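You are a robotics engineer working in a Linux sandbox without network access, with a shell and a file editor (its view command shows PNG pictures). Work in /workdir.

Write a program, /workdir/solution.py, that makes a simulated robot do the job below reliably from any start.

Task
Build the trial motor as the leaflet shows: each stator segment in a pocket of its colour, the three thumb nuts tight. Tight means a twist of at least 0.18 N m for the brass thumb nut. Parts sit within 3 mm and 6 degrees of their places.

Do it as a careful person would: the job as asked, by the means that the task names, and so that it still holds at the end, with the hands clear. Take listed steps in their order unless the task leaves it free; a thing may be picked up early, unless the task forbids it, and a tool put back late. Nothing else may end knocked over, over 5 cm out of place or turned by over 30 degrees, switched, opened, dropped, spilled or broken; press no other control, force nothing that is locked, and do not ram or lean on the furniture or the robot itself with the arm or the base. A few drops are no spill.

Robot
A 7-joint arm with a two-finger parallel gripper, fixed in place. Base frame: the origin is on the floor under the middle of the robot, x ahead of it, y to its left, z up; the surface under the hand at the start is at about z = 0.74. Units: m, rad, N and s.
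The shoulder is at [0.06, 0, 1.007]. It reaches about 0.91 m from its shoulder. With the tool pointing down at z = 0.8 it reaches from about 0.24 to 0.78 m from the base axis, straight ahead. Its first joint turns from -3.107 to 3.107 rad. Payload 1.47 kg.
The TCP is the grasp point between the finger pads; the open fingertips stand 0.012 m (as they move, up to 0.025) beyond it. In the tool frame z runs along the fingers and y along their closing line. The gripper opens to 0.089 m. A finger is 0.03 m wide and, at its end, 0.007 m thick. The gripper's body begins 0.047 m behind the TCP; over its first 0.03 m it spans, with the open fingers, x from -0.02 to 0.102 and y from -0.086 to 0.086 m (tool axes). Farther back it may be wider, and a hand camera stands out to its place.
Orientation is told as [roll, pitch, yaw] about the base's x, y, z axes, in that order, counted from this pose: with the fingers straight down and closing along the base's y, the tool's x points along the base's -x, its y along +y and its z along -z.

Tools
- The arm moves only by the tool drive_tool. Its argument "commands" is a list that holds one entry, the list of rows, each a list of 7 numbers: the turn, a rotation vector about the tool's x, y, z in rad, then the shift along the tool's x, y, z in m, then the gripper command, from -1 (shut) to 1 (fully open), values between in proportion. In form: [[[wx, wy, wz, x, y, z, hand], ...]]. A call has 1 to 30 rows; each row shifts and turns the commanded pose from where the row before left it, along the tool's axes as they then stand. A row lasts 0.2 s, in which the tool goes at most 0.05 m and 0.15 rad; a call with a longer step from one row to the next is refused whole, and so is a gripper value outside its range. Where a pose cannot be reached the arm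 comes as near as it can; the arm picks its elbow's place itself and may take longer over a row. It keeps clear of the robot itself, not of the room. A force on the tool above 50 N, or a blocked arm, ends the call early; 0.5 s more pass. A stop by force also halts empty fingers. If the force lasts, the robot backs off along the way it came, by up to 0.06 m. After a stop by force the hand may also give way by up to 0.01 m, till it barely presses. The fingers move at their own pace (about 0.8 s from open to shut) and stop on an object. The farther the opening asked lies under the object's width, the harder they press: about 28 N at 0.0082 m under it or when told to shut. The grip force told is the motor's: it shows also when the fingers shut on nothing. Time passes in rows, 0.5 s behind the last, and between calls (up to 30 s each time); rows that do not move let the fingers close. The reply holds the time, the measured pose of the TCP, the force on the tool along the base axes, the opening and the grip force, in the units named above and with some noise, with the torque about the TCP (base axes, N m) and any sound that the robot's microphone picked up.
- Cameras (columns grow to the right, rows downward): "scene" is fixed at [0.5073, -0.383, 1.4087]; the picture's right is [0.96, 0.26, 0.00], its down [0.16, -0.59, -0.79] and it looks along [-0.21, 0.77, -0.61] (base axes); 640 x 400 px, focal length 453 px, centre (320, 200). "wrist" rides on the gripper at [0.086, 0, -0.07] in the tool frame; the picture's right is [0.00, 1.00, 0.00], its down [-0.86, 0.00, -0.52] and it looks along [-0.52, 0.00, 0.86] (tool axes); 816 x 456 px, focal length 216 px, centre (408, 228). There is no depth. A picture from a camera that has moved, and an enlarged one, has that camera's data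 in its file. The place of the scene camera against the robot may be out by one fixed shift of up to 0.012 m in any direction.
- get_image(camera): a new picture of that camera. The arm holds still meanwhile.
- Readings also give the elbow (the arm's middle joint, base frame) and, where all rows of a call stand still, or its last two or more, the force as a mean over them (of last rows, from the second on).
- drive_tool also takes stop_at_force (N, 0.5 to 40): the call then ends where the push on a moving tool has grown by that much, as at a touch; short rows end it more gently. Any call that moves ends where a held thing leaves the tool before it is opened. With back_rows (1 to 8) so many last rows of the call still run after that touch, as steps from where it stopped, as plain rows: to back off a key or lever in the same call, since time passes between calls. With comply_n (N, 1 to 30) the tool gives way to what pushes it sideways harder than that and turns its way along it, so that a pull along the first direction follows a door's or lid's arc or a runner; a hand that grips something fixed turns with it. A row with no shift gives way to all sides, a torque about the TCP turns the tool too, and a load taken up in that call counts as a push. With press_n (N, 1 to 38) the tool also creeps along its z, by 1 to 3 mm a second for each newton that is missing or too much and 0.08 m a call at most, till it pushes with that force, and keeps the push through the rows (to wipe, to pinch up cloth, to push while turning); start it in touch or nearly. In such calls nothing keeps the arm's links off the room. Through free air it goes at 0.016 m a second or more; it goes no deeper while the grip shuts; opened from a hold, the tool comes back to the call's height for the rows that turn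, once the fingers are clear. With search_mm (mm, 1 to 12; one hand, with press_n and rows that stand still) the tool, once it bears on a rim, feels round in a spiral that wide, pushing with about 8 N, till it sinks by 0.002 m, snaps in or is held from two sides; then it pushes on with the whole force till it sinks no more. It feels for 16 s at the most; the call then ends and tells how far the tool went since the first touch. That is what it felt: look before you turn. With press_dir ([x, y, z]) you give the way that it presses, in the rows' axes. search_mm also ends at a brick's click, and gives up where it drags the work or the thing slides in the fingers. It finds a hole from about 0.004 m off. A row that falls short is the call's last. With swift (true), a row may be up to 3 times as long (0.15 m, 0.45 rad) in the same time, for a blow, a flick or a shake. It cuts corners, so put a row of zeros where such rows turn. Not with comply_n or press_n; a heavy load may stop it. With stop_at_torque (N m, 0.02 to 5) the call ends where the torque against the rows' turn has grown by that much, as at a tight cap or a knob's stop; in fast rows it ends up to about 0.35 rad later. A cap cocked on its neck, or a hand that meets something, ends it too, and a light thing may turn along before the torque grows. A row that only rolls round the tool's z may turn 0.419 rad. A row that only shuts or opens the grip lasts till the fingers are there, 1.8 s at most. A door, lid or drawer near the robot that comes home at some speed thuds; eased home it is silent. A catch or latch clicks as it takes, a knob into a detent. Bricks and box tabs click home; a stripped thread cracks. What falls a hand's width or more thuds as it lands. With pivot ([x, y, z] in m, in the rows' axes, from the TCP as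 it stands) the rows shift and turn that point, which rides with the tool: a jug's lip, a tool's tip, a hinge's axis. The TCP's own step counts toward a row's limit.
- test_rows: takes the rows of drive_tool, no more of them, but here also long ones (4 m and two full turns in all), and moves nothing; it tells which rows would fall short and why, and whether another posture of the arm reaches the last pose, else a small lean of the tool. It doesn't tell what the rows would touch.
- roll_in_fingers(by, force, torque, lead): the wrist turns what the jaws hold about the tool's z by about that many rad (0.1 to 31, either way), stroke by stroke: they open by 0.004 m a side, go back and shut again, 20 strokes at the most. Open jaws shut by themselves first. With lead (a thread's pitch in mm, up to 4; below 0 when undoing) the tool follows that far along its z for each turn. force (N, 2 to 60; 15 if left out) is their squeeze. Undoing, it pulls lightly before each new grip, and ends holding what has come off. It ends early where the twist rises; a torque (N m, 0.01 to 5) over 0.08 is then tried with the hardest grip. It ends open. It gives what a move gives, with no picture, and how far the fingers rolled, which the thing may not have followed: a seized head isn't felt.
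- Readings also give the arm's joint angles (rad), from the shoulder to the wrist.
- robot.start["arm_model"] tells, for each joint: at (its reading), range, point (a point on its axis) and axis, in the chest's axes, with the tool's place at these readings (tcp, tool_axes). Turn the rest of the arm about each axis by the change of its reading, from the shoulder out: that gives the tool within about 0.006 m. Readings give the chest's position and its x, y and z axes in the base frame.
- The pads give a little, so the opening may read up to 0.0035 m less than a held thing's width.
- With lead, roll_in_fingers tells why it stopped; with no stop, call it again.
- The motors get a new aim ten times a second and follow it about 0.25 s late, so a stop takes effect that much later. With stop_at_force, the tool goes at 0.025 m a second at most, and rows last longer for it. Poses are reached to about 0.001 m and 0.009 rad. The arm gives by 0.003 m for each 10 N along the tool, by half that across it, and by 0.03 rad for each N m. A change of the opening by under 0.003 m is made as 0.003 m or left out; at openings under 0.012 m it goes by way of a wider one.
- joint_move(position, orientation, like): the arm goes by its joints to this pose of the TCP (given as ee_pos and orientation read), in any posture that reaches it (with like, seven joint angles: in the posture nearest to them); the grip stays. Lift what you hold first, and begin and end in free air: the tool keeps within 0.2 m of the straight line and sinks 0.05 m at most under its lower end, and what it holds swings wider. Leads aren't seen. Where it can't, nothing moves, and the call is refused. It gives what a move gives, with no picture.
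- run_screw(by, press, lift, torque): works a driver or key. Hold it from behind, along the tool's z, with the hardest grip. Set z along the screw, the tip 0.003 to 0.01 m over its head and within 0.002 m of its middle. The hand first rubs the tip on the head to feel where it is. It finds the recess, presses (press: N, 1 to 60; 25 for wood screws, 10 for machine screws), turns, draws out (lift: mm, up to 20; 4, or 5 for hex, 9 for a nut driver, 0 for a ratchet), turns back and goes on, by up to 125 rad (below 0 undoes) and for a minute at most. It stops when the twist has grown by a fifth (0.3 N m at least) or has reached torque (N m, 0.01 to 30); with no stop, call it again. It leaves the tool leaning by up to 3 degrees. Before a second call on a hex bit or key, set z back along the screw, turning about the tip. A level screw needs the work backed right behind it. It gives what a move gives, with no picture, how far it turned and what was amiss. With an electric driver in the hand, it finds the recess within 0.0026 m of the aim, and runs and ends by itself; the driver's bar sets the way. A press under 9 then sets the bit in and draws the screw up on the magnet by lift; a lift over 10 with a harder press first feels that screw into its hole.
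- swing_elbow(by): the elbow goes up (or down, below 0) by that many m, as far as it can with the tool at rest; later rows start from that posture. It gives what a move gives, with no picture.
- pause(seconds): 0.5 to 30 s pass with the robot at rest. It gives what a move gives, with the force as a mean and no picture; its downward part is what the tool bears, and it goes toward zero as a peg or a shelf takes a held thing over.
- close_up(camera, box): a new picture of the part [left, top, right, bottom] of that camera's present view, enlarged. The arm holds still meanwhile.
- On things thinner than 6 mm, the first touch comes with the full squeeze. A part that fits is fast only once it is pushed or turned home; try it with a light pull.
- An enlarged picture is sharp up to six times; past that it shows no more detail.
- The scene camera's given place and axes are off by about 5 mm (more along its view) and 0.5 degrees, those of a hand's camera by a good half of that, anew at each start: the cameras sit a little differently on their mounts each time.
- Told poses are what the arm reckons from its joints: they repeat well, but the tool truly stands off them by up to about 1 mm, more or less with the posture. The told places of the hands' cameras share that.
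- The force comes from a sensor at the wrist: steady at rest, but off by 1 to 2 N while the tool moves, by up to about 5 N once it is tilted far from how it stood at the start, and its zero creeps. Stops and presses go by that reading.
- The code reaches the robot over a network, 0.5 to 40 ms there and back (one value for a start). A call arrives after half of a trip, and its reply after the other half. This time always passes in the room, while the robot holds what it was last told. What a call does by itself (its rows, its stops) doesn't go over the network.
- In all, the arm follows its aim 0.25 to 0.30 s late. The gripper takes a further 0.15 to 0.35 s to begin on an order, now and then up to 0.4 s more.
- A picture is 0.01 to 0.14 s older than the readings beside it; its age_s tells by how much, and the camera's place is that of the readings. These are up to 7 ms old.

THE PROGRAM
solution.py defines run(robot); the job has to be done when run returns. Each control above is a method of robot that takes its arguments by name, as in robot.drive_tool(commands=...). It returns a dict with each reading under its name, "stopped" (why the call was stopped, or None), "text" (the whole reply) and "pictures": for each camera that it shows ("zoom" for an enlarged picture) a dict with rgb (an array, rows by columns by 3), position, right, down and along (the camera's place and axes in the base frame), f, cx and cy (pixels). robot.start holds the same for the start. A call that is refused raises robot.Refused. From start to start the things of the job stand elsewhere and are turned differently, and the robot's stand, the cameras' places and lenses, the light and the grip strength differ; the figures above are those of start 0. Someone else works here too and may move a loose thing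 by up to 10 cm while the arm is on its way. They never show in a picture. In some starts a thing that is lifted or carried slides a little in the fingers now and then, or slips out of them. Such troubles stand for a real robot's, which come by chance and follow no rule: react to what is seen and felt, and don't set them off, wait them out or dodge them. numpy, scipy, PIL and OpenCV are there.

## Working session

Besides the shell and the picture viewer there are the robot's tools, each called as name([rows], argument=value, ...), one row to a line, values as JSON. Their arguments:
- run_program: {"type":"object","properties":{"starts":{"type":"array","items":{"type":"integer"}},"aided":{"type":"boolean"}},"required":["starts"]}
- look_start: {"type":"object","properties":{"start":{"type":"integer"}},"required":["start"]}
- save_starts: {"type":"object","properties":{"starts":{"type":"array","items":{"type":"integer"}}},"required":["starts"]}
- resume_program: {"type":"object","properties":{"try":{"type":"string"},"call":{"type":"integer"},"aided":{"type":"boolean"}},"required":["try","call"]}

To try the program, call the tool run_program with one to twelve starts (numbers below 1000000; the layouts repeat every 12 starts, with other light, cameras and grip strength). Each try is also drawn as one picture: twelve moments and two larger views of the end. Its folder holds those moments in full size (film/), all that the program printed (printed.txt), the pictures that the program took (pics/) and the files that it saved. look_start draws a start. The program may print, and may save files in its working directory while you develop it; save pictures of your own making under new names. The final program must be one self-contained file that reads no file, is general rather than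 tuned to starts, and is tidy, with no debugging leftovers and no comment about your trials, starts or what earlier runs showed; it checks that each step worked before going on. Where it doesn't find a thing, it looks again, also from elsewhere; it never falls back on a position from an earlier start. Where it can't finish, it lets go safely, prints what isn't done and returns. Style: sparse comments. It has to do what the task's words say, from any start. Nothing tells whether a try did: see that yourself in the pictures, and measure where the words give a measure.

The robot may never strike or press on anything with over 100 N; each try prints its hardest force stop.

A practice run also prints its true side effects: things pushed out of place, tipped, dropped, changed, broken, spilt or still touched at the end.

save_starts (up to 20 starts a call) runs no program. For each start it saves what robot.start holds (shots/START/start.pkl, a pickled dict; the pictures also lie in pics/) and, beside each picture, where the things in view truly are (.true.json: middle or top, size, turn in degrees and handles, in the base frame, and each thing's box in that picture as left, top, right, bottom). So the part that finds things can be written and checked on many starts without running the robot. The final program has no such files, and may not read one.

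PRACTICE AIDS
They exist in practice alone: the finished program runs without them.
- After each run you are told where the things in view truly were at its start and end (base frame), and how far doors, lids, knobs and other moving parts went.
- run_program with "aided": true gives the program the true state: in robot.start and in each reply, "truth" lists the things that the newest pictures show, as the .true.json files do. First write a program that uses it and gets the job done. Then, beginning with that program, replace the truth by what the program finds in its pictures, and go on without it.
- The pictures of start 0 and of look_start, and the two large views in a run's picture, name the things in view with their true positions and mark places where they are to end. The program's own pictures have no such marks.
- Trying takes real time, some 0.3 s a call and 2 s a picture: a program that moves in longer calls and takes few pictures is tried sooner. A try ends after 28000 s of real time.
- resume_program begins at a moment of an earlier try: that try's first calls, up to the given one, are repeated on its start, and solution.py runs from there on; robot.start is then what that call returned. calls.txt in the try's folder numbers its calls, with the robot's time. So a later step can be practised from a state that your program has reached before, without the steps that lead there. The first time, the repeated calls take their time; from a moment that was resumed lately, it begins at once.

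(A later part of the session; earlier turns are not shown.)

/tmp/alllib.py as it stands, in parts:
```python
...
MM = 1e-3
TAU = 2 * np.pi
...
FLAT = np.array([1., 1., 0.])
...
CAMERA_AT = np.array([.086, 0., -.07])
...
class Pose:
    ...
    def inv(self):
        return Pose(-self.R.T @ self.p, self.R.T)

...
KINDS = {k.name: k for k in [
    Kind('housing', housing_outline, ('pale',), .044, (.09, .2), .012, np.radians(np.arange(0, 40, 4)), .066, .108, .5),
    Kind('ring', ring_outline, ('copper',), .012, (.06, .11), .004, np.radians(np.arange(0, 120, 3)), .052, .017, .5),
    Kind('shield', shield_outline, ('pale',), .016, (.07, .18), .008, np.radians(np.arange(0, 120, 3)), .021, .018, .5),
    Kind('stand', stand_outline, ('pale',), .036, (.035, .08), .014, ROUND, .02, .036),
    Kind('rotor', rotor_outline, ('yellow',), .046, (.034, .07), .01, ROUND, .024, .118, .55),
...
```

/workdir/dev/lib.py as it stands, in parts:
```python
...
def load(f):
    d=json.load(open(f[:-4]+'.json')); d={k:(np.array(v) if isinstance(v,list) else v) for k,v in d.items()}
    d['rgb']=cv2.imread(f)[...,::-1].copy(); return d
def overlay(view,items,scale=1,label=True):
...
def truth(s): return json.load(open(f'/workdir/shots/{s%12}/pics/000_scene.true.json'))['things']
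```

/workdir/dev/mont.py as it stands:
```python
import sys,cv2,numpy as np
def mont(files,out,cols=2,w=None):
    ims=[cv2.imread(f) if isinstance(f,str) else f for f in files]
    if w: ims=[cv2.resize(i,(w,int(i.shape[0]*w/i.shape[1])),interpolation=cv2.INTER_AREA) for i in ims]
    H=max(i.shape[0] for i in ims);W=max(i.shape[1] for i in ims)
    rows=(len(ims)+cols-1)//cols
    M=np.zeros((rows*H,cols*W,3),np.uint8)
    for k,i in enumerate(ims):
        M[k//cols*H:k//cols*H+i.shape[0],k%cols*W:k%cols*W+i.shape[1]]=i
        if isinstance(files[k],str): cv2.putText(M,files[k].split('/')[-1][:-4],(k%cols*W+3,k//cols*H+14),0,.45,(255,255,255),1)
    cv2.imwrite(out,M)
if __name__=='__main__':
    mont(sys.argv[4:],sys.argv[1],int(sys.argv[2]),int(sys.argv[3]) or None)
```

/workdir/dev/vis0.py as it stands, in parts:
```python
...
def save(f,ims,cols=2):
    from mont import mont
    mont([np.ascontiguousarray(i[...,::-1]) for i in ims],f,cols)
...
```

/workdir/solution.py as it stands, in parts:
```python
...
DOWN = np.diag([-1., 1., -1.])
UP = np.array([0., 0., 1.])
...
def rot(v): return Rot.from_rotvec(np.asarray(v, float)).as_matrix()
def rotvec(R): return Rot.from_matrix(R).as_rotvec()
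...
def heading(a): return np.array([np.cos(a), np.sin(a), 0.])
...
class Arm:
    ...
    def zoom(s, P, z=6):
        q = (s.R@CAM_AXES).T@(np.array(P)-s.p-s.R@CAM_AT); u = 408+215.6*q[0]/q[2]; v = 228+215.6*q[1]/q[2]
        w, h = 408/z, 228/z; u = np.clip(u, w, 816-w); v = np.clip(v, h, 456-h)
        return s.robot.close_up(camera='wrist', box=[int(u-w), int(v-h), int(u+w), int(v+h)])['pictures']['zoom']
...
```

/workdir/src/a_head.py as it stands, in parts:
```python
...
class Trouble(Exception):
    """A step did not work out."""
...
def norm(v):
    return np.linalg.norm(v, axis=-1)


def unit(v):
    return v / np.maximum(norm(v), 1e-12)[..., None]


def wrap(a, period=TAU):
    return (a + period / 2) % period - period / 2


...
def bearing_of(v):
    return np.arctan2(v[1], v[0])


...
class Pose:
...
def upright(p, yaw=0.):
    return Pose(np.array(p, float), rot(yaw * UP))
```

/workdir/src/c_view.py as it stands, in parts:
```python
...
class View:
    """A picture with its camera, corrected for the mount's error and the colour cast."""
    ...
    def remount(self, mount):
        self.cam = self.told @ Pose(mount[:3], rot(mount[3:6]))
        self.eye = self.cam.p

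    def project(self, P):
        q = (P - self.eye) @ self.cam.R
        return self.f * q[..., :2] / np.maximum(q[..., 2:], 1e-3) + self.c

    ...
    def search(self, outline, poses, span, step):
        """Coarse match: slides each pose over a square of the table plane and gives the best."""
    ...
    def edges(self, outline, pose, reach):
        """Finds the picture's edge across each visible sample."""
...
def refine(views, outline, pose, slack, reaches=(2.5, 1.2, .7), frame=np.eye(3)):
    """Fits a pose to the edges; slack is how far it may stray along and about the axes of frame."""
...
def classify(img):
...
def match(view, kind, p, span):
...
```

```bash
cd /workdir; cat > src/d_arm.py <<'E'
# ---------------------------------------------------------------- the arm

OPEN = .089
HAND_DOWN = np.diag([1., -1., -1.])
CAMERA_AXES = np.array([[0, 1, 0], [-.856, 0, -.517], [-.517, 0, .856]]).T
TWIST_LIMIT = 2.95


def hand(yaw, lean=0., toward=0.):
    """Tool axes with the camera's side along yaw and the fingers leaning toward a heading."""
    return rot(-lean * heading(toward + TAU / 4)) @ rot(yaw * UP) @ HAND_DOWN


def tip(width):
    """How far the fingertips stand beyond the TCP at this opening."""
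    return np.sqrt(.055 ** 2 - (.03547 - (OPEN - width) / 2) ** 2) - .02974


def between(a, b, t):
    return Pose(a.p + t * (b.p - a.p), a.R @ rot(t * rotvec(a.R.T @ b.R)))


class Arm:
    """Keeps track of the commanded pose and turns paths into rows."""

    def __init__(self, robot):
        model = robot.start['arm_model']
        joints = np.array(model['point']) + robot.start['chest position']
        along = np.array(model['tool_axes'][2])
        to_tcp = np.array(model['tcp']) - model['point'][5]
        self.robot, self.shoulder = robot, joints[1]
        self.span = norm(joints[3] - joints[1]) + norm(joints[5] - joints[3])
        self.length, self.crank = to_tcp @ along, norm(np.cross(to_tcp, along))
        self.lens = robot.start['pictures']['wrist']
        self.asked = OPEN
        self.read(robot.start)
        self.aim = self.pose

    def read(self, reply):
        self.reply = reply
        self.pose = Pose(np.array(reply['ee_pos'], float),
                         Rotation.from_euler('xyz', reply['orientation']).as_matrix() @ DOWN)
        self.width, self.force = reply['gripper_width'], np.array(reply['wrist_force'], float)
        return reply.get('stopped')

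    def azimuth(self, p):
        return bearing_of(p - self.shoulder)

    def polar(self, pose):
        """Azimuth, radius, height, lean (two) and the wrist's twist of a pose."""
        az = self.azimuth(pose.p)
        R = rot(-az * UP) @ pose.R
        axis = np.cross(-UP, R[:, 2])
        lean = unit(axis) * np.arctan2(norm(axis), -R[2, 2])
        return np.array([az, norm((pose.p - self.shoulder)[:2]), pose.p[2], *lean[:2],
                         -bearing_of(rot(-lean) @ R[:, 0])])

    def unpolar(self, c):
        return Pose(self.shoulder * FLAT + c[1] * heading(c[0]) + c[2] * UP,
                    rot(c[0] * UP) @ rot([c[3], c[4], 0]) @ rot(-c[5] * UP) @ HAND_DOWN)

    def reaches(self, pose, spare=.004):
        az, r, _, _, _, twist = self.polar(pose)
        z, out = pose.R[:, 2], heading(az)
        wrist = pose.p - self.length * z - self.crank * unit(out - (out @ z) * z)
        return norm(wrist - self.shoulder) < self.span - spare and r > .2 and abs(twist) < TWIST_LIMIT and abs(az) < 1.9

    def swing(self, a, b, step=.04, turn=.13):
        """A path round the base that keeps the wrist within its range and starts and ends softly."""
        a, b = self.polar(a), self.polar(b)
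        d = b - a
        n = max(norm([d[0] * max(a[1], b[1]), d[1], d[2]]) / step, (abs(d[0] - d[5]) + norm(d[3:5])) / turn)
        steps = np.ones(int(n) + 1) if n < 2 else np.r_[.5, np.ones(int(n)), .5]
        return [self.unpolar(a + t * d) for t in np.cumsum(steps) / steps.sum()]

    def follow(self, path, **options):
        """Drives through the poses and tells why it stopped early, if it did."""
        grip = float(np.clip(2 * self.asked / OPEN - 1, -1, 1))
        for i in range(0, len(path), 30):
            piece = path[i:i + 30]
            steps = [a.inv() @ b for a, b in zip([self.aim] + piece, piece)]
            rows = [[*map(float, rotvec(s.R)), *map(float, s.p), grip] for s in steps]
            stopped = self.read(self.robot.drive_tool(commands=[rows], **options))
            self.aim = self.pose if stopped or 'press_n' in options else piece[-1]
            if stopped:
                return stopped

    def line(self, a, b, step=.03, turn=.12):
        n = int(max(norm(b.p - a.p) / step, norm(rotvec(a.R.T @ b.R)) / turn)) + 1
        return [between(a, b, (i + 1) / n) for i in range(n)]

    def move(self, goal, step=.03, **options):
        return self.follow(self.line(self.aim, goal, step), **options)

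    def grip(self, width):
        self.asked = min(max(width, 0.), OPEN)
        self.follow([self.aim])
        return self.width

    def picture(self, point, zoom):
        lens = self.lens
        q = self.pose.inv()(point) - CAMERA_AT
        x, y, z = q @ CAMERA_AXES
        half = np.array([lens['cx'], lens['cy']])
        middle = np.clip(half + lens['f'] * np.array([x, y]) / max(z, .01), half / zoom, 2 * half - half / zoom)
        box = [int(round(v)) for v in (*(middle - half / zoom), *(middle + half / zoom))]
        return self.robot.close_up(camera='wrist', box=box)['pictures']['zoom']


E
cat > dev/build.sh <<'E'
#!/bin/bash
# usage: build.sh [extra.py]
cd /workdir
if [ -n "$1" ]; then cat src/[a-y]_*.py "$@" > solution.py; else cat src/[a-z]_*.py > solution.py; fi
python3 -m py_compile solution.py && wc -l solution.py
E
chmod +x dev/build.sh
cat > src/e_calib.py <<'E'
def calibrate(views, housing):
    """Fits the camera's mount and the housing's pose together to views from all round."""
    found = []
    for view in views:
        score, pose = refine([view], housing_outline, housing, (.01, .01, .01, .02, .02, .05), (6, 4, 2.5, 1.2, .7))
        if score > .5:
            found.append((view, view.edges(housing_outline, pose, .7 * MM)))
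    if len(found) < 4:
        raise Trouble('the housing is not seen well enough')

    def misses(x):
        pose, out = upright(housing.p + x[6:9], housing.yaw + x[9]), [.3 * x[:6] / .005]
        for view, (P, uv, n, _) in found:
            view.remount(x[:6])
            out.append(((uv - view.project(pose(P))) * n).sum(1))
        return np.concatenate(out)

    x = least_squares(misses, np.zeros(10), x_scale=1e-3).x
    fit = least_squares(misses, x, x_scale=1e-3, loss='cauchy', f_scale=.4)
    return fit.x[:6], upright(housing.p + fit.x[6:9], housing.yaw + fit.x[9]), np.median(abs(fit.fun))


E
cat > dev/t2.py <<'E'
from lib import *
for s in (13,14,16,20,21):
    fs=sorted(glob.glob(f'../runs/007_start{s}/pics/*zoom.png'))
    v=View(load(fs[3])); m=classify(v.img)['table']; med=np.median(v.img[m][:,:3],0); gain=np.array([75,135,95])/med
    views=[View(load(f),gain=gain) for f in fs]
    H=np.array([t for t in truth(s) if 'housing' in t['name']][0]['centre']); H[2]=.74
    t=time.time()
    r,pose=views[7].search(housing_outline,[upright(H,a) for a in KINDS['housing'].turns],.012,.0015)
    mount,h,res=calibrate(views[7:],pose)
    print(s,'%.2f'%r,mount*1e3,(h.p-H)*1e3,np.degrees(h.yaw).round(2),res.round(3),time.time()-t)
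    np.save(f'cal_{s}.npy',np.r_[mount,h.p,h.yaw,gain])
E
cd dev; python3 t2.py
```

```text
13 0.63 [ 0.65  1.33  5.7   5.31 -2.42 -7.36] [ 0.55 -0.19  1.28] 0.18 0.273 0.09859561920166016
14 0.51 [ 2.01  0.33  6.53  1.86 -0.49 -1.46] [-0.59 -0.44  1.21] -0.04 0.233 0.09720945358276367
16 0.61 [ 2.16 -1.54  4.14 -0.74 -2.38 -2.05] [0.06 0.31 0.89] 4.96 0.22 0.0991356372833252
20 0.91 [ 0.93 -2.16  0.22 -4.16  2.7   1.3 ] [ 0.2  -0.31  1.54] 0.01 0.262 0.10076498985290527
21 0.93 [-1.44 -4.14 -1.73 -5.64 -0.1   2.65] [ 0.97 -0.55 -0.07] 4.84 0.279 0.10350394248962402
```

```bash
cd /workdir; cat > dev/p0.py <<'E'
np.set_printoptions(suppress=True,precision=1,linewidth=170)
class T:
    def __init__(s,robot,cal=None):
        s.robot=robot; s.arm=Arm(robot); s.mount=np.zeros(6); s.gain=1.
        if cal is not None:
            cal=np.array(cal); s.mount=cal[:6]; s.H=upright(cal[6:9],cal[9]); s.gain=cal[10:13]
            s.arm.asked=OPEN if s.arm.width>.085 else s.arm.width
    def go(s,goal,z=.93):
        a=s.arm; p0=a.aim+UP*max(0,z-a.aim.p[2]); p1=goal+UP*max(0,z-goal.p[2])
        r=a.follow(a.line(a.aim,p0)+a.swing(p0,p1)+a.line(p1,goal)+[goal])
        if r: print('STOP',r)
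    def settle(s,goal):
        a=s.arm
        for i in range(3):
            e=goal.p-a.pose.p; w=rotvec(goal.R@a.pose.R.T)
            if abs(e).max()<.00062 and abs(w).max()<.007: break
            n=Pose(a.aim.p+e,rot(w)@a.aim.R); a.follow([n,n])
        a.aim=Pose(a.aim.p,a.aim.R)
    def log(s,t):
        a=s.arm; print('%s t%.0f'%(t,a.reply['t']),a.pose.p*1e3,'F',a.force,'w%.1f g%.0f'%(a.width*1e3,a.reply['gripper_force']),'q3 %.2f'%a.reply['joint angles'][2],(a.reply['stopped'] or '')[:60],a.reply.get('sound',''))
    def view(s,P,zoom): return View(s.arm.picture(P,zoom),s.mount,s.gain)
    def calib(s,H):
        a=s.arm; az=a.azimuth(H); views=[]
        for rel,back,lean,h in ((-2.5,.04,0,.2),(-1.15,.16,.35,.18),(0,.04,0,.2),(1.15,-.02,-.35,.2),(2.5,.04,0,.2)):
            yaw=az+rel; R=hand(yaw,-lean,yaw); p=H+(h+.04)*UP+back*heading(yaw)-R@CAMERA_AT
            s.go(Pose(p,R),.9); pic=a.picture(H+.04*UP,1.7)
            if not views:
                v=View(pic); s.gain=np.array([75,135,95])/np.median(v.img[classify(v.img)['table']][:,:3],0)
            views.append(View(pic,gain=s.gain))
        r,pose=views[0].search(housing_outline,[upright(H,x) for x in KINDS['housing'].turns],.012,.0015)
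        s.mount,s.H,res=calibrate(views,pose)
        print('CAL',np.round(np.r_[s.mount,s.H.p,s.H.yaw,s.gain],5).tolist(),res)
        v=views[2]; v.remount(s.mount); m=classify(v.img); cols=[]
        for k in range(9):
            u=v.project(s.H(np.r_[.060*heading(k*TAU/9)[:2],.044])).round().astype(int); cols.append(max(PAINT,key=lambda c:v.img[u[1],u[0]]@PAINT[c]))
        print(cols); s.cols=cols
    def look(s,name,p,yaw=None,h=.17):
        a=s.arm; p=np.array(p,float)*FLAT+s.H.p[2]*UP; yaw=a.azimuth(p)+1.2 if yaw is None else yaw
        R=hand(yaw); s.go(Pose(p+h*UP+.04*UP+.03*heading(yaw)-R@CAMERA_AT,R),.92)
        part=match(s.view(p+.02*UP,2.),KINDS[name],p,.012)
        print('look',name,'%.2f'%part.score,part.pose.p*1e3,'yaw %.1f'%np.degrees(part.pose.yaw)); return part.pose
    def nearyaw(s,p,yaw,period,pref=1.2):
        c=s.arm.azimuth(p)+pref; return c+wrap(yaw-c,period)
    def pick(s,pose,yaw,width,tipz,opening=None,close=0.):
        a=s.arm; a.asked=opening or width+.016
        g=Pose(pose.p+UP*(tipz+tip(width)),hand(yaw))
        s.go(g+.03*UP,.9); s.settle(g+.03*UP); a.move(g,stop_at_force=5); s.log('down')
        a.grip(close); a.follow([a.aim]*2); s.log('grip')
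        held=Pose(a.pose.p,a.pose.R).inv()@pose
        a.move(a.aim+.04*UP,.01); a.follow([a.aim]*3); s.log('lift')
        return held
    def put(s,held,seat,above=.02,stop=0.,force=6,z=.93,pic=True):
        a=s.arm; g=seat@held.inv()
        s.go(g+above*UP,z); s.settle(g+above*UP); s.log('over')
        if pic: a.picture(a.pose(held.p),2.5)
        a.move(a.aim+UP*(stop-above),stop_at_force=force); a.follow([a.aim]*2); s.log('in')
        print('   part off seat',((a.pose@held).p-seat.p)*1e3)
    def leave(s,w):
        a=s.arm; a.grip(w); a.follow([a.aim]); s.log('open'); a.move(a.aim+.05*UP); a.follow([a.aim]); a.picture(a.pose.p-.07*UP,2.)
    def touch(s,p,yaw,w=0.,force=5,depth=.004):
        a=s.arm; a.asked=w; g=Pose(p+UP*tip(w),hand(yaw)); s.go(g+.015*UP,g.p[2]+.03); a.follow([a.aim]*2); f0=a.force[2]
        a.move(g-0 if 0 else g+(-depth*UP),stop_at_force=force); a.follow([a.aim]*3); s.log('touch')
        print('   top at %.1f (exp %.1f) dF %.1f'%((a.pose.p[2]-tip(a.width))*1e3,p[2]*1e3,a.force[2]-f0)); a.move(a.aim+.03*UP)
E
cat > dev/p1.py <<'E'
def run(robot):
    t=T(robot); a=t.arm; tr=robot.start['truth']
    def at(n): return [np.array(x['centre']) for x in tr if n in x['name']]
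    t.calib(at('housing')[0]*FLAT+.74*UP); H=t.H
    b=t.look('bearing',at('bearing')[1]); yaw=t.nearyaw(b.p,0,.01)
    held=t.pick(b,yaw,.032,.009)
    seat=upright(H.p+.022*UP,b.yaw)
    t.put(held,seat,.03,-.003); t.leave(.040)
    t.touch(H.p+.038*UP,yaw)
    for c in PAINT:
        for p,k in zip(at(c+' stator'),[k for k in range(9) if t.cols[k]==c]):
            s=t.look(c,p); ang=H.yaw+k*TAU/9; seat=upright(H.p+.0285*UP+POCKET_RADIUS*heading(ang),ang-TAU/4)
            best=min((0,np.pi),key=lambda o:max(abs(wrap(s.yaw+o-a.azimuth(s.p))),abs(wrap(seat.yaw+o-a.azimuth(H.p)))))
            held=t.pick(s,s.yaw+best,.030,.037)
            t.put(held,seat,.022,.009,z=.94); t.leave(.038)
            t.touch(seat.p+.044*UP+.006*heading(ang),seat.yaw+best)
E
dev/build.sh dev/p0.py dev/p1.py
```

```text
661 solution.py
```

run_program(starts=[0], aided=true)

```text
start 0: the program crashed; ended at 25 s after 11 calls; force stops 0; side effects: none; picture: runs/008_start0/film.png
truly, at the start (base frame, m): trial motor housing middle [0.308, 0.449, 0.794], turned -45.0 degrees; red stator segment middle [0.45, 0.518, 0.762], turned -33.0 degrees; yellow stator segment middle [0.125, 0.451, 0.762], turned -56.0 degrees; blue stator segment middle [0.125, 0.668, 0.762], turned -125.0 degrees; red stator segment middle [0.214, 0.609, 0.762], turned -87.0 degrees; yellow stator segment middle [0.214, 0.704, 0.762], turned -6.0 degrees; blue stator segment middle [-0.052, 0.567, 0.762], turned -65.0 degrees; red stator segment middle [0.091, 0.533, 0.762], turned 35.0 degrees; yellow stator segment middle [0.347, 0.639, 0.762], turned -59.0 degrees; blue stator segment middle [0.052, 0.685, 0.762], turned -120.0 degrees; motor bearing middle [0.02, 0.504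, 0.748], turned 162.0 degrees; motor bearing middle [0.237, 0.367, 0.748], turned 118.0 degrees; magnet rotor middle [0.629, 0.214, 0.799], turned 55.0 degrees; terminal ring middle [0.337, 0.265, 0.749], turned 153.0 degrees; three-armed end shield middle [0.506, 0.388, 0.749], turned 25.0 degrees; white spacer middle [0.463, 0.162, 0.748], turned 165.0 degrees
truly, at the end (base frame, m): trial motor housing middle [0.308, 0.449, 0.794], turned -45.0 degrees; red stator segment middle [0.45, 0.518, 0.762], turned -33.0 degrees; yellow stator segment middle [0.125, 0.451, 0.762], turned -56.0 degrees; blue stator segment middle [0.125, 0.668, 0.762], turned -125.0 degrees; red stator segment middle [0.214, 0.609, 0.762], turned -87.0 degrees; yellow stator segment middle [0.214, 0.704, 0.762], turned -6.0 degrees; blue stator segment middle [-0.052, 0.567, 0.762], turned -65.0 degrees; red stator segment middle [0.091, 0.533, 0.762], turned 35.0 degrees; yellow stator segment middle [0.347, 0.639, 0.762], turned -59.0 degrees; blue stator segment middle [0.052, 0.685, 0.762], turned -120.0 degrees; motor bearing middle [0.02, 0.504, 0.748], turned 162.0 degrees; motor bearing middle [0.237, 0.367, 0.748], turned 118.0 degrees; magnet rotor middle [0.629, 0.214, 0.799], turned 55.0 degrees; terminal ring middle [0.337, 0.265, 0.749], turned 153.0 degrees; three-armed end shield middle [0.506, 0.388, 0.749], turned 25.0 degrees; white spacer middle [0.463, 0.162, 0.748], turned 165.0 degrees
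Traceback (most recent call last):
  File "solution.py", line 649, in run
    t.calib(at('housing')[0]*FLAT+.74*UP); H=t.H
    ~~~~~~~^^^^^^^^^^^^^^^^^^^^^^^^^^^^^^
  File "solution.py", line 613, in calib
    s.mount,s.H,res=calibrate(views,pose)
                    ~~~~~~~~~^^^^^^^^^^^^
  File "solution.py", line 569, in calibrate
    raise Trouble('the housing is not seen well enough')
<run_path>.Trouble: the housing is not seen well enough
```

```bash
cd /workdir/dev; cat > t3.py <<'E'
from lib import *
fs=sorted(glob.glob(f'../runs/008_start0/pics/*zoom.png'))
v=View(load(fs[0])); m=classify(v.img)['table']; med=np.median(v.img[m][:,:3],0); gain=np.array([75,135,95])/med
views=[View(load(f),gain=gain) for f in fs]
H=np.array([.308,.449,.74])
r,pose=views[0].search(housing_outline,[upright(H,a) for a in KINDS['housing'].turns],.012,.0015)
print(r,pose.p,np.degrees(pose.yaw))
ims=[]
for v in views:
    score, p = refine([v], housing_outline, pose, (.01, .01, .01, .02, .02, .05), (6, 4, 2.5, 1.2, .7))
    print(score,(p.p-H)*1e3,np.degrees(p.yaw)); ims.append(overlay(v,[(housing_outline,p,'')]))
mont(ims[:4],'../v/a.png',2)
E
python3 t3.py
```

```text
0.6250009235804264 [0.31 0.45 0.74] 4.0
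0.9598540145985401 [2.85 0.1  5.59] 4.769739762226987
0.9578313253012049 [2.26 3.75 4.96] 4.750671724805154
0.11678832116788321 [2.98 2.41 1.76] 4.369820015158496
0.10583941605839416 [ 2.3   1.99 -0.16] 0.980055836836818
0.9708029197080292 [ 0.65 -3.44  5.32] 4.789873956755069
```

View /workdir/v/a.png

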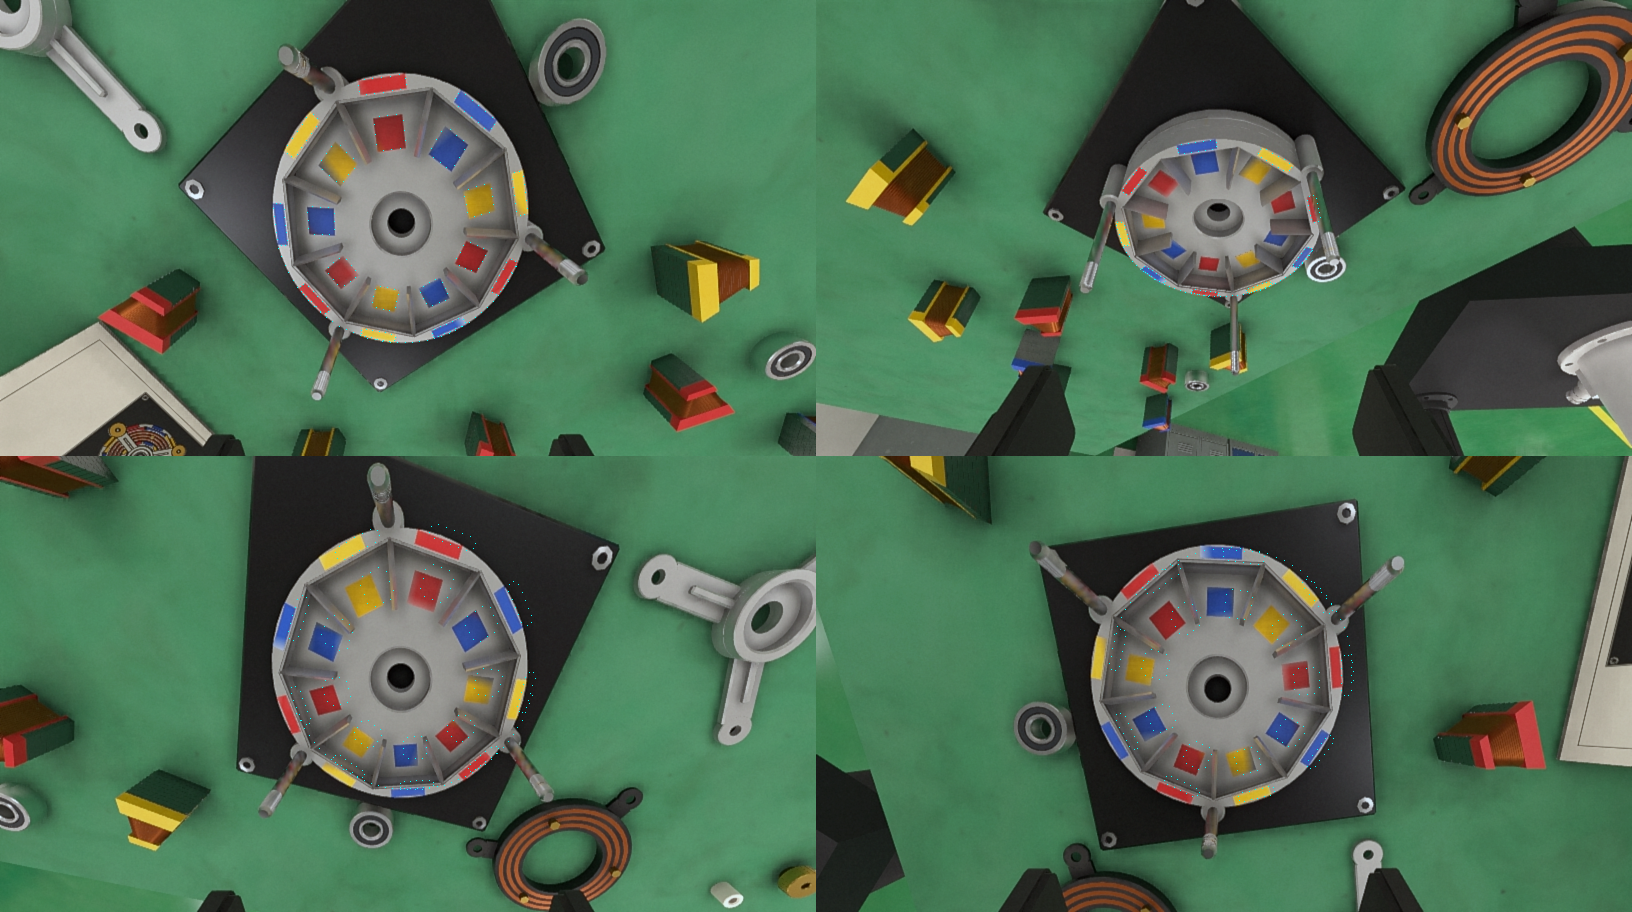

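```bash
cd /workdir; python3 - <<'E'
s=open('src/e_calib.py').read()
s=s.replace('''def calibrate(views, housing):''','''def match_housing(view, p, turns, span):
    """Finds the housing in a picture whose camera is not yet calibrated."""
    poses = [upright(p + dz * UP, a) for a in turns for dz in (-.007, 0, .007)]
    pose = view.search(housing_outline, poses, span, .002)[1]
    return refine([view], housing_outline, pose, (.01, .01, .01, .02, .02, .1), (3, 2, 1.2, .7))


def calibrate(views, housing):''')
s=s.replace('''score, pose = refine([view], housing_outline, housing, (.01, .01, .01, .02, .02, .05), (6, 4, 2.5, 1.2, .7))''','''score, pose = match_housing(view, housing.p, [housing.yaw], .02)''')
open('src/e_calib.py','w').write(s)
s=open('dev/p0.py').read()
s=s.replace("r,pose=views[0].search(housing_outline,[upright(H,x) for x in KINDS['housing'].turns],.012,.0015)","r,pose=match_housing(views[0],H,KINDS['housing'].turns,.016); pose=upright(pose.p*FLAT+.74*UP,pose.yaw)")
open('dev/p0.py','w').write(s)
E
dev/build.sh dev/p0.py dev/p1.py
```

```text
668 solution.py
```

run_program(starts=[0], aided=true)

```text
start 0: the program crashed; ended at 202 s after 138 calls; force stops 0; side effects: none; picture: runs/009_start0/film.png
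truly, at the start (base frame, m): trial motor housing middle [0.308, 0.449, 0.794], turned -45.0 degrees; red stator segment middle [0.45, 0.518, 0.762], turned -33.0 degrees; yellow stator segment middle [0.125, 0.451, 0.762], turned -56.0 degrees; blue stator segment middle [0.125, 0.668, 0.762], turned -125.0 degrees; red stator segment middle [0.214, 0.609, 0.762], turned -87.0 degrees; yellow stator segment middle [0.214, 0.704, 0.762], turned -6.0 degrees; blue stator segment middle [-0.052, 0.567, 0.762], turned -65.0 degrees; red stator segment middle [0.091, 0.533, 0.762], turned 35.0 degrees; yellow stator segment middle [0.347, 0.639, 0.762], turned -59.0 degrees; blue stator segment middle [0.052, 0.685, 0.762], turned -120.0 degrees; motor bearing middle [0.02, 0.504, 0.748], turned 162.0 degrees; motor bearing middle [0.237, 0.367, 0.748], turned 118.0 degrees; magnet rotor middle [0.629, 0.214, 0.799], turned 55.0 degrees; terminal ring middle [0.337, 0.265, 0.749], turned 153.0 degrees; three-armed end shield middle [0.506, 0.388, 0.749], turned 25.0 degrees; white spacer middle [0.463, 0.162, 0.748], turned 165.0 degrees
truly, at the end (base frame, m): trial motor housing middle [0.308, 0.449, 0.794], turned -45.0 degrees; red stator segment middle [0.336, 0.478, 0.792], turned -46.0 degrees; yellow stator segment middle [0.311, 0.489, 0.792], turned -5.0 degrees; blue stator segment middle [0.125, 0.668, 0.762], turned -125.0 degrees; red stator segment middle [0.269, 0.459, 0.792], turned 75.0 degrees; yellow stator segment middle [0.214, 0.704, 0.762], turned -6.0 degrees; blue stator segment middle [-0.052, 0.567, 0.762], turned -65.0 degrees; red stator segment middle [0.318, 0.411, 0.792], turned -165.0 degrees; yellow stator segment middle [0.347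, 0.639, 0.762], turned -59.0 degrees; blue stator segment middle [0.052, 0.685, 0.762], turned -120.0 degrees; motor bearing middle [0.02, 0.504, 0.748], turned 162.0 degrees; motor bearing middle [0.308, 0.449, 0.775], turned 119.0 degrees; magnet rotor middle [0.629, 0.214, 0.799], turned 55.0 degrees; terminal ring middle [0.337, 0.265, 0.749], turned 153.0 degrees; three-armed end shield middle [0.506, 0.388, 0.749], turned 25.0 degrees; white spacer middle [0.463, 0.162, 0.748], turned 165.0 degrees
8.7]
open t118 [269.4 459.8 839.8] F [ 0.  -0.1  0.2] w37.6 g0 q3 0.04  
touch t125 [261.8 461.  838.5] F [-0.3  0.1  0.5] w0.0 g23 q3 0.06  
   top at 814.0 (exp 813.0) dF 0.1
look red 0.99 [ 90.6 533.  740.5] yaw 35.2
down t137 [ 91.  533.4 801.7] F [-0.1  0.2  0.2] w45.6 g0 q3 0.41  
grip t140 [ 91.  533.3 801.8] F [-0.1 -0.1  0.3] w30.0 g28 q3 0.41  
lift t142 [ 90.5 533.3 842. ] F [-0.1  0.2 -1.5] w30.0 g28 q3 0.40  
over t152 [317.3 410.4 852.2] F [-0.1  0.  -1.6] w30.0 g28 q3 -0.02  
in t154 [317.8 410.  839.2] F [ 2.5 -0.8 -1.1] w30.0 g28 q3 -0.02  
   part off seat [ 1.  -0.2  8.9]
open t156 [316.8 410.6 839.4] F [-0.2  0.2  0.2] w37.6 g0 q3 -0.01  
touch t164 [318.7 403.8 838.4] F [-0.6 -0.7  3.5] w0.0 g23 q3 -0.00  
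   top at 813.9 (exp 813.0) dF 3.7
look yellow 0.86 [124.  451.4 740.4] yaw -55.9
down t174 [123.9 451.8 801.8] F [-0.1  0.   0. ] w45.6 g0 q3 0.21  
grip t177 [123.9 451.7 801.6] F [0.2 0.2 0.3] w30.0 g28 q3 0.21  
lift t179 [123.9 451.7 841.7] F [ 0.  -0.2 -1.7] w30.0 g28 q3 0.23  
over t183 [310.9 489.5 851.8] F [-0.2  0.  -1.3] w30.0 g28 q3 0.13  
in t185 [310.4 489.6 839.1] F [-1.4  0.5 -1.9] w30.0 g28 q3 0.13  
   part off seat [-0.3 -0.1  8.9]
open t187 [311.  489.6 839. ] F [-0.3  0.1  0.3] w37.6 g0 q3 0.13  
touch t194 [312.2 495.6 840.3] F [-0.1 -0.1  0.3] w0.0 g22 q3 0.15  
   top at 815.8 (exp 813.0) dF 0.1
look yellow 0.96 [213.8 704.2 740.4] yaw -6.7
Traceback (most recent call last):
  File "solution.py", line 666, in run
    held=t.pick(s,s.yaw+best,.030,.037)
  File "solution.py", line 636, in pick
    s.go(g+.03*UP,.9); s.settle(g+.03*UP); a.move(g,stop_at_force=5); s.log('down')
                       ~~~~~~~~^^^^^^^^^^
  File "solution.py", line 606, in settle
    n=Pose(a.aim.p+e,rot(w)@a.aim.R); a.follow([n,n])
                                      ~~~~~~~~^^^^^^^
  File "solution.py", line 534, in follow
    stopped = self.read(self.robot.drive_tool(commands=[rows], **options))
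                        ~~~~~~~~~~~~~~~~~~~~~^^^^^^^^^^^^^^^^^^^^^^^^^^^^
Refused: row 1 steps farther than a row can; nothing moved
```

```bash
cd /workdir; head -32 runs/009_start0/printed.txt; ls runs/009_start0/pics/*.png | xargs -n1 basename | tr '\n' ' '; tail -12 runs/009_start0/calls.txt; fs=(runs/009_start0/pics/*zoom.png); python3 dev/mont.py v/a.png 2 800 ${fs[6]} ${fs[7]} ${fs[9]} ${fs[10]} ${fs[18]} ${fs[19]}
```

```text
CAL [0.00233, -0.00269, 0.00433, -0.00274, 0.00526, 0.00248, 0.30733, 0.44907, 0.74047, 0.08395, 0.89286, 0.96429, 1.01064] 0.2551857568999477
['blue', 'red', 'yellow', 'blue', 'red', 'yellow', 'blue', 'red', 'yellow']
look bearing 1.00 [236.2 366.8 740.5] yaw 4.5
down t34 [235.4 367.6 776.2] F [ 0.4 -0.1  0.1] w48.0 g0 q3 0.37  
grip t36 [235.6 367.4 776.9] F [-0.2  0.9  2.7] w30.8 g27 q3 0.38  
lift t39 [235.  367.4 816.3] F [-0.2 -0.3 -0.7] w30.8 g27 q3 0.41  
over t43 [307.2 449.3 829.3] F [ 0.   0.1 -0.7] w30.8 g28 q3 0.37  
in t46 [306.8 450.3 803.9] F [ 1.2  1.8 -2.6] w30.8 g28 q3 0.32  
   part off seat [0.1 0.8 5. ]
open t48 [306.9 450.3 804.8] F [ 0.3 -0.2  0. ] w40.4 g0 q3 0.32  
touch t55 [307.1 448.5 807.6] F [ 0.2  0.1 -0.1] w0.0 g21 q3 0.33  
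   top at 783.1 (exp 778.5) dF -0.1
look red 0.98 [449.2 518.3 740.4] yaw -32.7
down t63 [449.5 518.4 801.7] F [ 0.  -0.1  0.2] w46.4 g0 q3 0.33  
grip t66 [449.5 518.5 801.9] F [ 0.2 -0.4  0.1] w30.0 g28 q3 0.33  
lift t69 [449.3 518.1 842.1] F [-0.3  0.2 -1.6] w30.0 g28 q3 0.32  
over t72 [336.2 477.8 852.1] F [ 0.1  0.  -1.8] w30.0 g28 q3 0.36  
in t74 [336.3 478.2 839.2] F [ 0.1  0.1 -1.5] w30.0 g28 q3 0.36  
   part off seat [-0.2  0.5  8.7]
open t76 [336.3 478.2 839.2] F [-0.1  0.  -0.1] w37.6 g0 q3 0.36  
touch t84 [340.7 482.3 838.4] F [-0.1 -0.1  0.2] w0.0 g23 q3 0.37  
   top at 813.9 (exp 813.0) dF 0.4
look red 1.00 [213.4 608.8 740.5] yaw -87.6
down t101 [212.8 608.5 802.7] F [0.2 0.  0.5] w46.0 g0 q3 -0.21  
grip t103 [212.7 608.5 802.7] F [-0.1  0.2  0.4] w30.0 g28 q3 -0.21  
lift t106 [212.9 608.1 842.6] F [-0.2  0.  -1.8] w30.0 g28 q3 -0.21  
over t114 [269.2 459.5 852.8] F [-0.5 -0.1 -1.3] w30.0 g28 q3 0.04  
in t116 [269.4 459.8 839.9] F [-0.6 -0.4 -1.7] w30.0 g28 q3 0.04  
   part off seat [ 0.5 -0.2  8.7]
open t118 [269.4 459.8 839.8] F [ 0.  -0.1  0.2] w37.6 g0 q3 0.04  
touch t125 [261.8 461.  838.5] F [-0.3  0.1  0.5] w0.0 g23 q3 0.06  
   top at 814.0 (exp 813.0) dF 0.1
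000_scene.png 000_wrist.png 004_zoom.png 007_zoom.png 009_zoom.png 012_zoom.png 014_zoom.png 017_zoom.png 029_zoom.png 037_zoom.png 046_zoom.png 056_zoom.png 064_zoom.png 072_zoom.png 089_zoom.png 097_zoom.png 105_zoom.png 121_zoom.png 129_zoom.png 137_zoom.png 146_zoom.png 153_zoom.png 161_zoom.png 126 187.0 s drive_tool
127 187.9 s drive_tool
128 188.7 s drive_tool
129 188.7 s close_up
130 190.8 s drive_tool
131 191.8 s drive_tool
132 193.2 s drive_tool
133 194.3 s drive_tool
134 195.3 s drive_tool
135 198.0 s drive_tool
136 198.0 s close_up
137 202.0 s drive_tool
```

View /workdir/v/a.png

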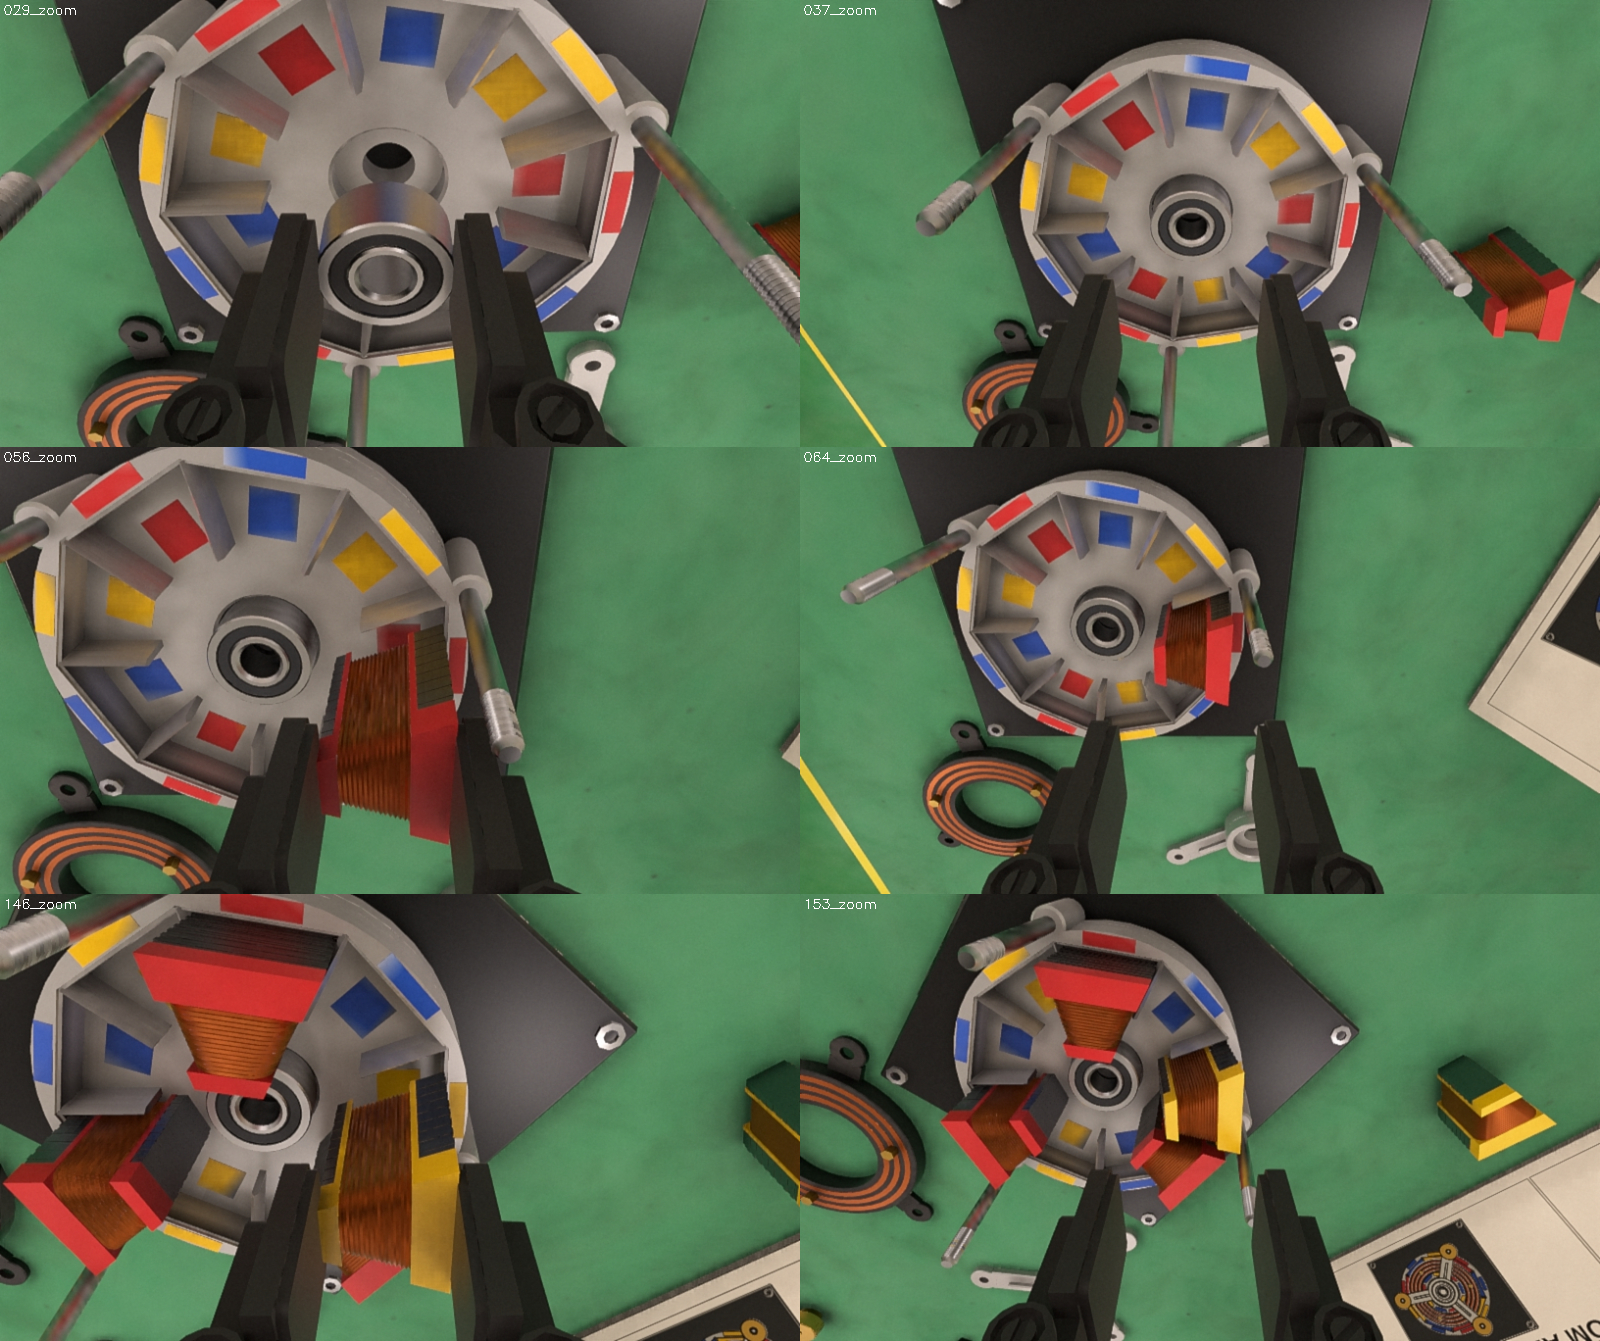

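```bash
cd /workdir; python3 - <<'E'
s=open('dev/p0.py').read()
s=s.replace("""a=s.arm; p0=a.aim+UP*max(0,z-a.aim.p[2]); p1=goal+UP*max(0,z-goal.p[2])
""","""a=s.arm; p0=a.aim+UP*max(0,z-a.aim.p[2]); p1=goal+UP*max(0,z-goal.p[2])
        for i in range(40):
            if not a.reaches(p0,.003): p0=p0+-.003*heading(a.azimuth(p0.p))
            if not a.reaches(p1,.003): p1=p1+-.003*heading(a.azimuth(p1.p))
""")
s=s.replace("n=Pose(a.aim.p+e,rot(w)@a.aim.R); a.follow([n,n])","""if norm(e)>.004: print('far off',e*1e3,a.reply['text'][:300]); a.aim=a.pose
            n=Pose(a.aim.p+e,rot(w)@a.aim.R); a.follow(a.line(a.aim,n)+[n])""")
s+='''    def press(s,p,yaw,w=0.,forces=(10,20,30,38)):
        a=s.arm; a.asked=w; g=Pose(p+UP*tip(w),hand(yaw)); s.go(g+.012*UP,g.p[2]+.06); s.settle(g+.012*UP)
        a.move(g+(-.01*UP),stop_at_force=4); s.log('touch')
        for f in forces:
            a.follow([a.aim]*10,press_n=f); s.log('press %d'%f); print('   top at %.1f'%((a.pose.p[2]-tip(a.width))*1e3),a.reply['text'][-200:] if f==forces[0] else '')
        a.move(a.aim+.02*UP); a.move(g+(-.015*UP),stop_at_force=3); a.follow([a.aim]*2); print('   top at %.1f'%((a.pose.p[2]-tip(a.width))*1e3)); a.move(a.aim+.06*UP)
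CAL0=[0.00233, -0.00269, 0.00433, -0.00274, 0.00526, 0.00248, 0.30733, 0.44907, 0.74047, 0.08395, 0.89286, 0.96429, 1.01064]
'''
open('dev/p0.py','w').write(s)
E
cat > dev/p1.py <<'E'
def run(robot):
    t=T(robot,CAL0); a=t.arm; H=t.H; t.cols=['blue', 'red', 'yellow']*3
    t.press(H.p+.043*UP,a.azimuth(H.p)+1)
    for c,p,k in (('yellow',(.214,.704),5),('yellow',(.347,.639),8),('blue',(.125,.668),0),('blue',(-.052,.567),3),('blue',(.052,.685),6)):
        s=t.look(c,(*p,0)); ang=H.yaw+k*TAU/9; seat=upright(H.p+.0295*UP+.040*heading(ang),ang-TAU/4)
        best=min((0,np.pi),key=lambda o:max(abs(wrap(s.yaw+o-a.azimuth(s.p))),abs(wrap(seat.yaw+o-a.azimuth(H.p)))))
        held=t.pick(s,s.yaw+best,.030,.037)
        t.put(held,seat,.05,.009,z=.94); t.leave(.038)
    t.press(seat.p+.044*UP+.006*heading(ang),seat.yaw+best,forces=(10,25))
    r=t.look('rotor',(.629,.214,0),h=.22); yaw=a.azimuth(r.p)+1
    held=t.pick(r,yaw,.012,.085,.04)
    seat=upright(H.p+.0215*UP,r.yaw)
    t.put(held,seat,.06,-.003,z=1.02); t.leave(.030)
    t.touch(H.p+.14*UP,yaw,depth=.006)
    t.look('ring',(.337,.265,0),h=.2)
E
dev/build.sh dev/p0.py dev/p1.py
```

```text
678 solution.py
```

resume_program(try="009_start0", call=134)

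```text
start 0: the program crashed; ended at 195 s after 0 calls; force stops 0; side effects: none; picture: runs/010_start0/film.png
truly, at the start (base frame, m): trial motor housing middle [0.308, 0.449, 0.794], turned -45.0 degrees; red stator segment middle [0.45, 0.518, 0.762], turned -33.0 degrees; yellow stator segment middle [0.125, 0.451, 0.762], turned -56.0 degrees; blue stator segment middle [0.125, 0.668, 0.762], turned -125.0 degrees; red stator segment middle [0.214, 0.609, 0.762], turned -87.0 degrees; yellow stator segment middle [0.214, 0.704, 0.762], turned -6.0 degrees; blue stator segment middle [-0.052, 0.567, 0.762], turned -65.0 degrees; red stator segment middle [0.091, 0.533, 0.762], turned 35.0 degrees; yellow stator segment middle [0.347, 0.639, 0.762], turned -59.0 degrees; blue stator segment middle [0.052, 0.685, 0.762], turned -120.0 degrees; motor bearing middle [0.02, 0.504, 0.748], turned 162.0 degrees; motor bearing middle [0.237, 0.367, 0.748], turned 118.0 degrees; magnet rotor middle [0.629, 0.214, 0.799], turned 55.0 degrees; terminal ring middle [0.337, 0.265, 0.749], turned 153.0 degrees; three-armed end shield middle [0.506, 0.388, 0.749], turned 25.0 degrees; white spacer middle [0.463, 0.162, 0.748], turned 165.0 degrees
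truly, at the end (base frame, m): trial motor housing middle [0.308, 0.449, 0.794], turned -45.0 degrees; red stator segment middle [0.336, 0.478, 0.792], turned -46.0 degrees; yellow stator segment middle [0.311, 0.489, 0.792], turned -5.0 degrees; blue stator segment middle [0.125, 0.668, 0.762], turned -125.0 degrees; red stator segment middle [0.269, 0.459, 0.792], turned 75.0 degrees; yellow stator segment middle [0.214, 0.704, 0.762], turned -6.0 degrees; blue stator segment middle [-0.052, 0.567, 0.762], turned -65.0 degrees; red stator segment middle [0.318, 0.411, 0.792], turned -165.0 degrees; yellow stator segment middle [0.347, 0.639, 0.762], turned -59.0 degrees; blue stator segment middle [0.052, 0.685, 0.762], turned -120.0 degrees; motor bearing middle [0.02, 0.504, 0.748], turned 162.0 degrees; motor bearing middle [0.308, 0.449, 0.775], turned 119.0 degrees; magnet rotor middle [0.629, 0.214, 0.799], turned 55.0 degrees; terminal ring middle [0.337, 0.265, 0.749], turned 153.0 degrees; three-armed end shield middle [0.506, 0.388, 0.749], turned 25.0 degrees; white spacer middle [0.463, 0.162, 0.748], turned 165.0 degrees
Traceback (most recent call last):
  File "solution.py", line 665, in run
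    t=T(robot,CAL0); a=t.arm; H=t.H; t.cols=['blue', 'red', 'yellow']*3
  File "solution.py", line 593, in __init__
    s.robot=robot; s.arm=Arm(robot); s.mount=np.zeros(6); s.gain=1.
                         ~~~^^^^^^^
  File "solution.py", line 485, in __init__
    self.lens = robot.start['pictures']['wrist']
                ~~~~~~~~~~~~~~~~~~~~~~~^^^^^^^^^
KeyError: 'wrist'
```

```bash
cd /workdir; python3 - <<'E'
s=open('dev/p0.py').read()
s=s.replace("        s.robot=robot; s.arm=Arm(robot)","        if 'wrist' not in robot.start['pictures']: robot.start['pictures']['wrist']=robot.get_image(camera='wrist')['pictures']['wrist']\n        s.robot=robot; s.arm=Arm(robot)")
open('dev/p0.py','w').write(s)
E
dev/build.sh dev/p0.py dev/p1.py
```

```text
679 solution.py
```

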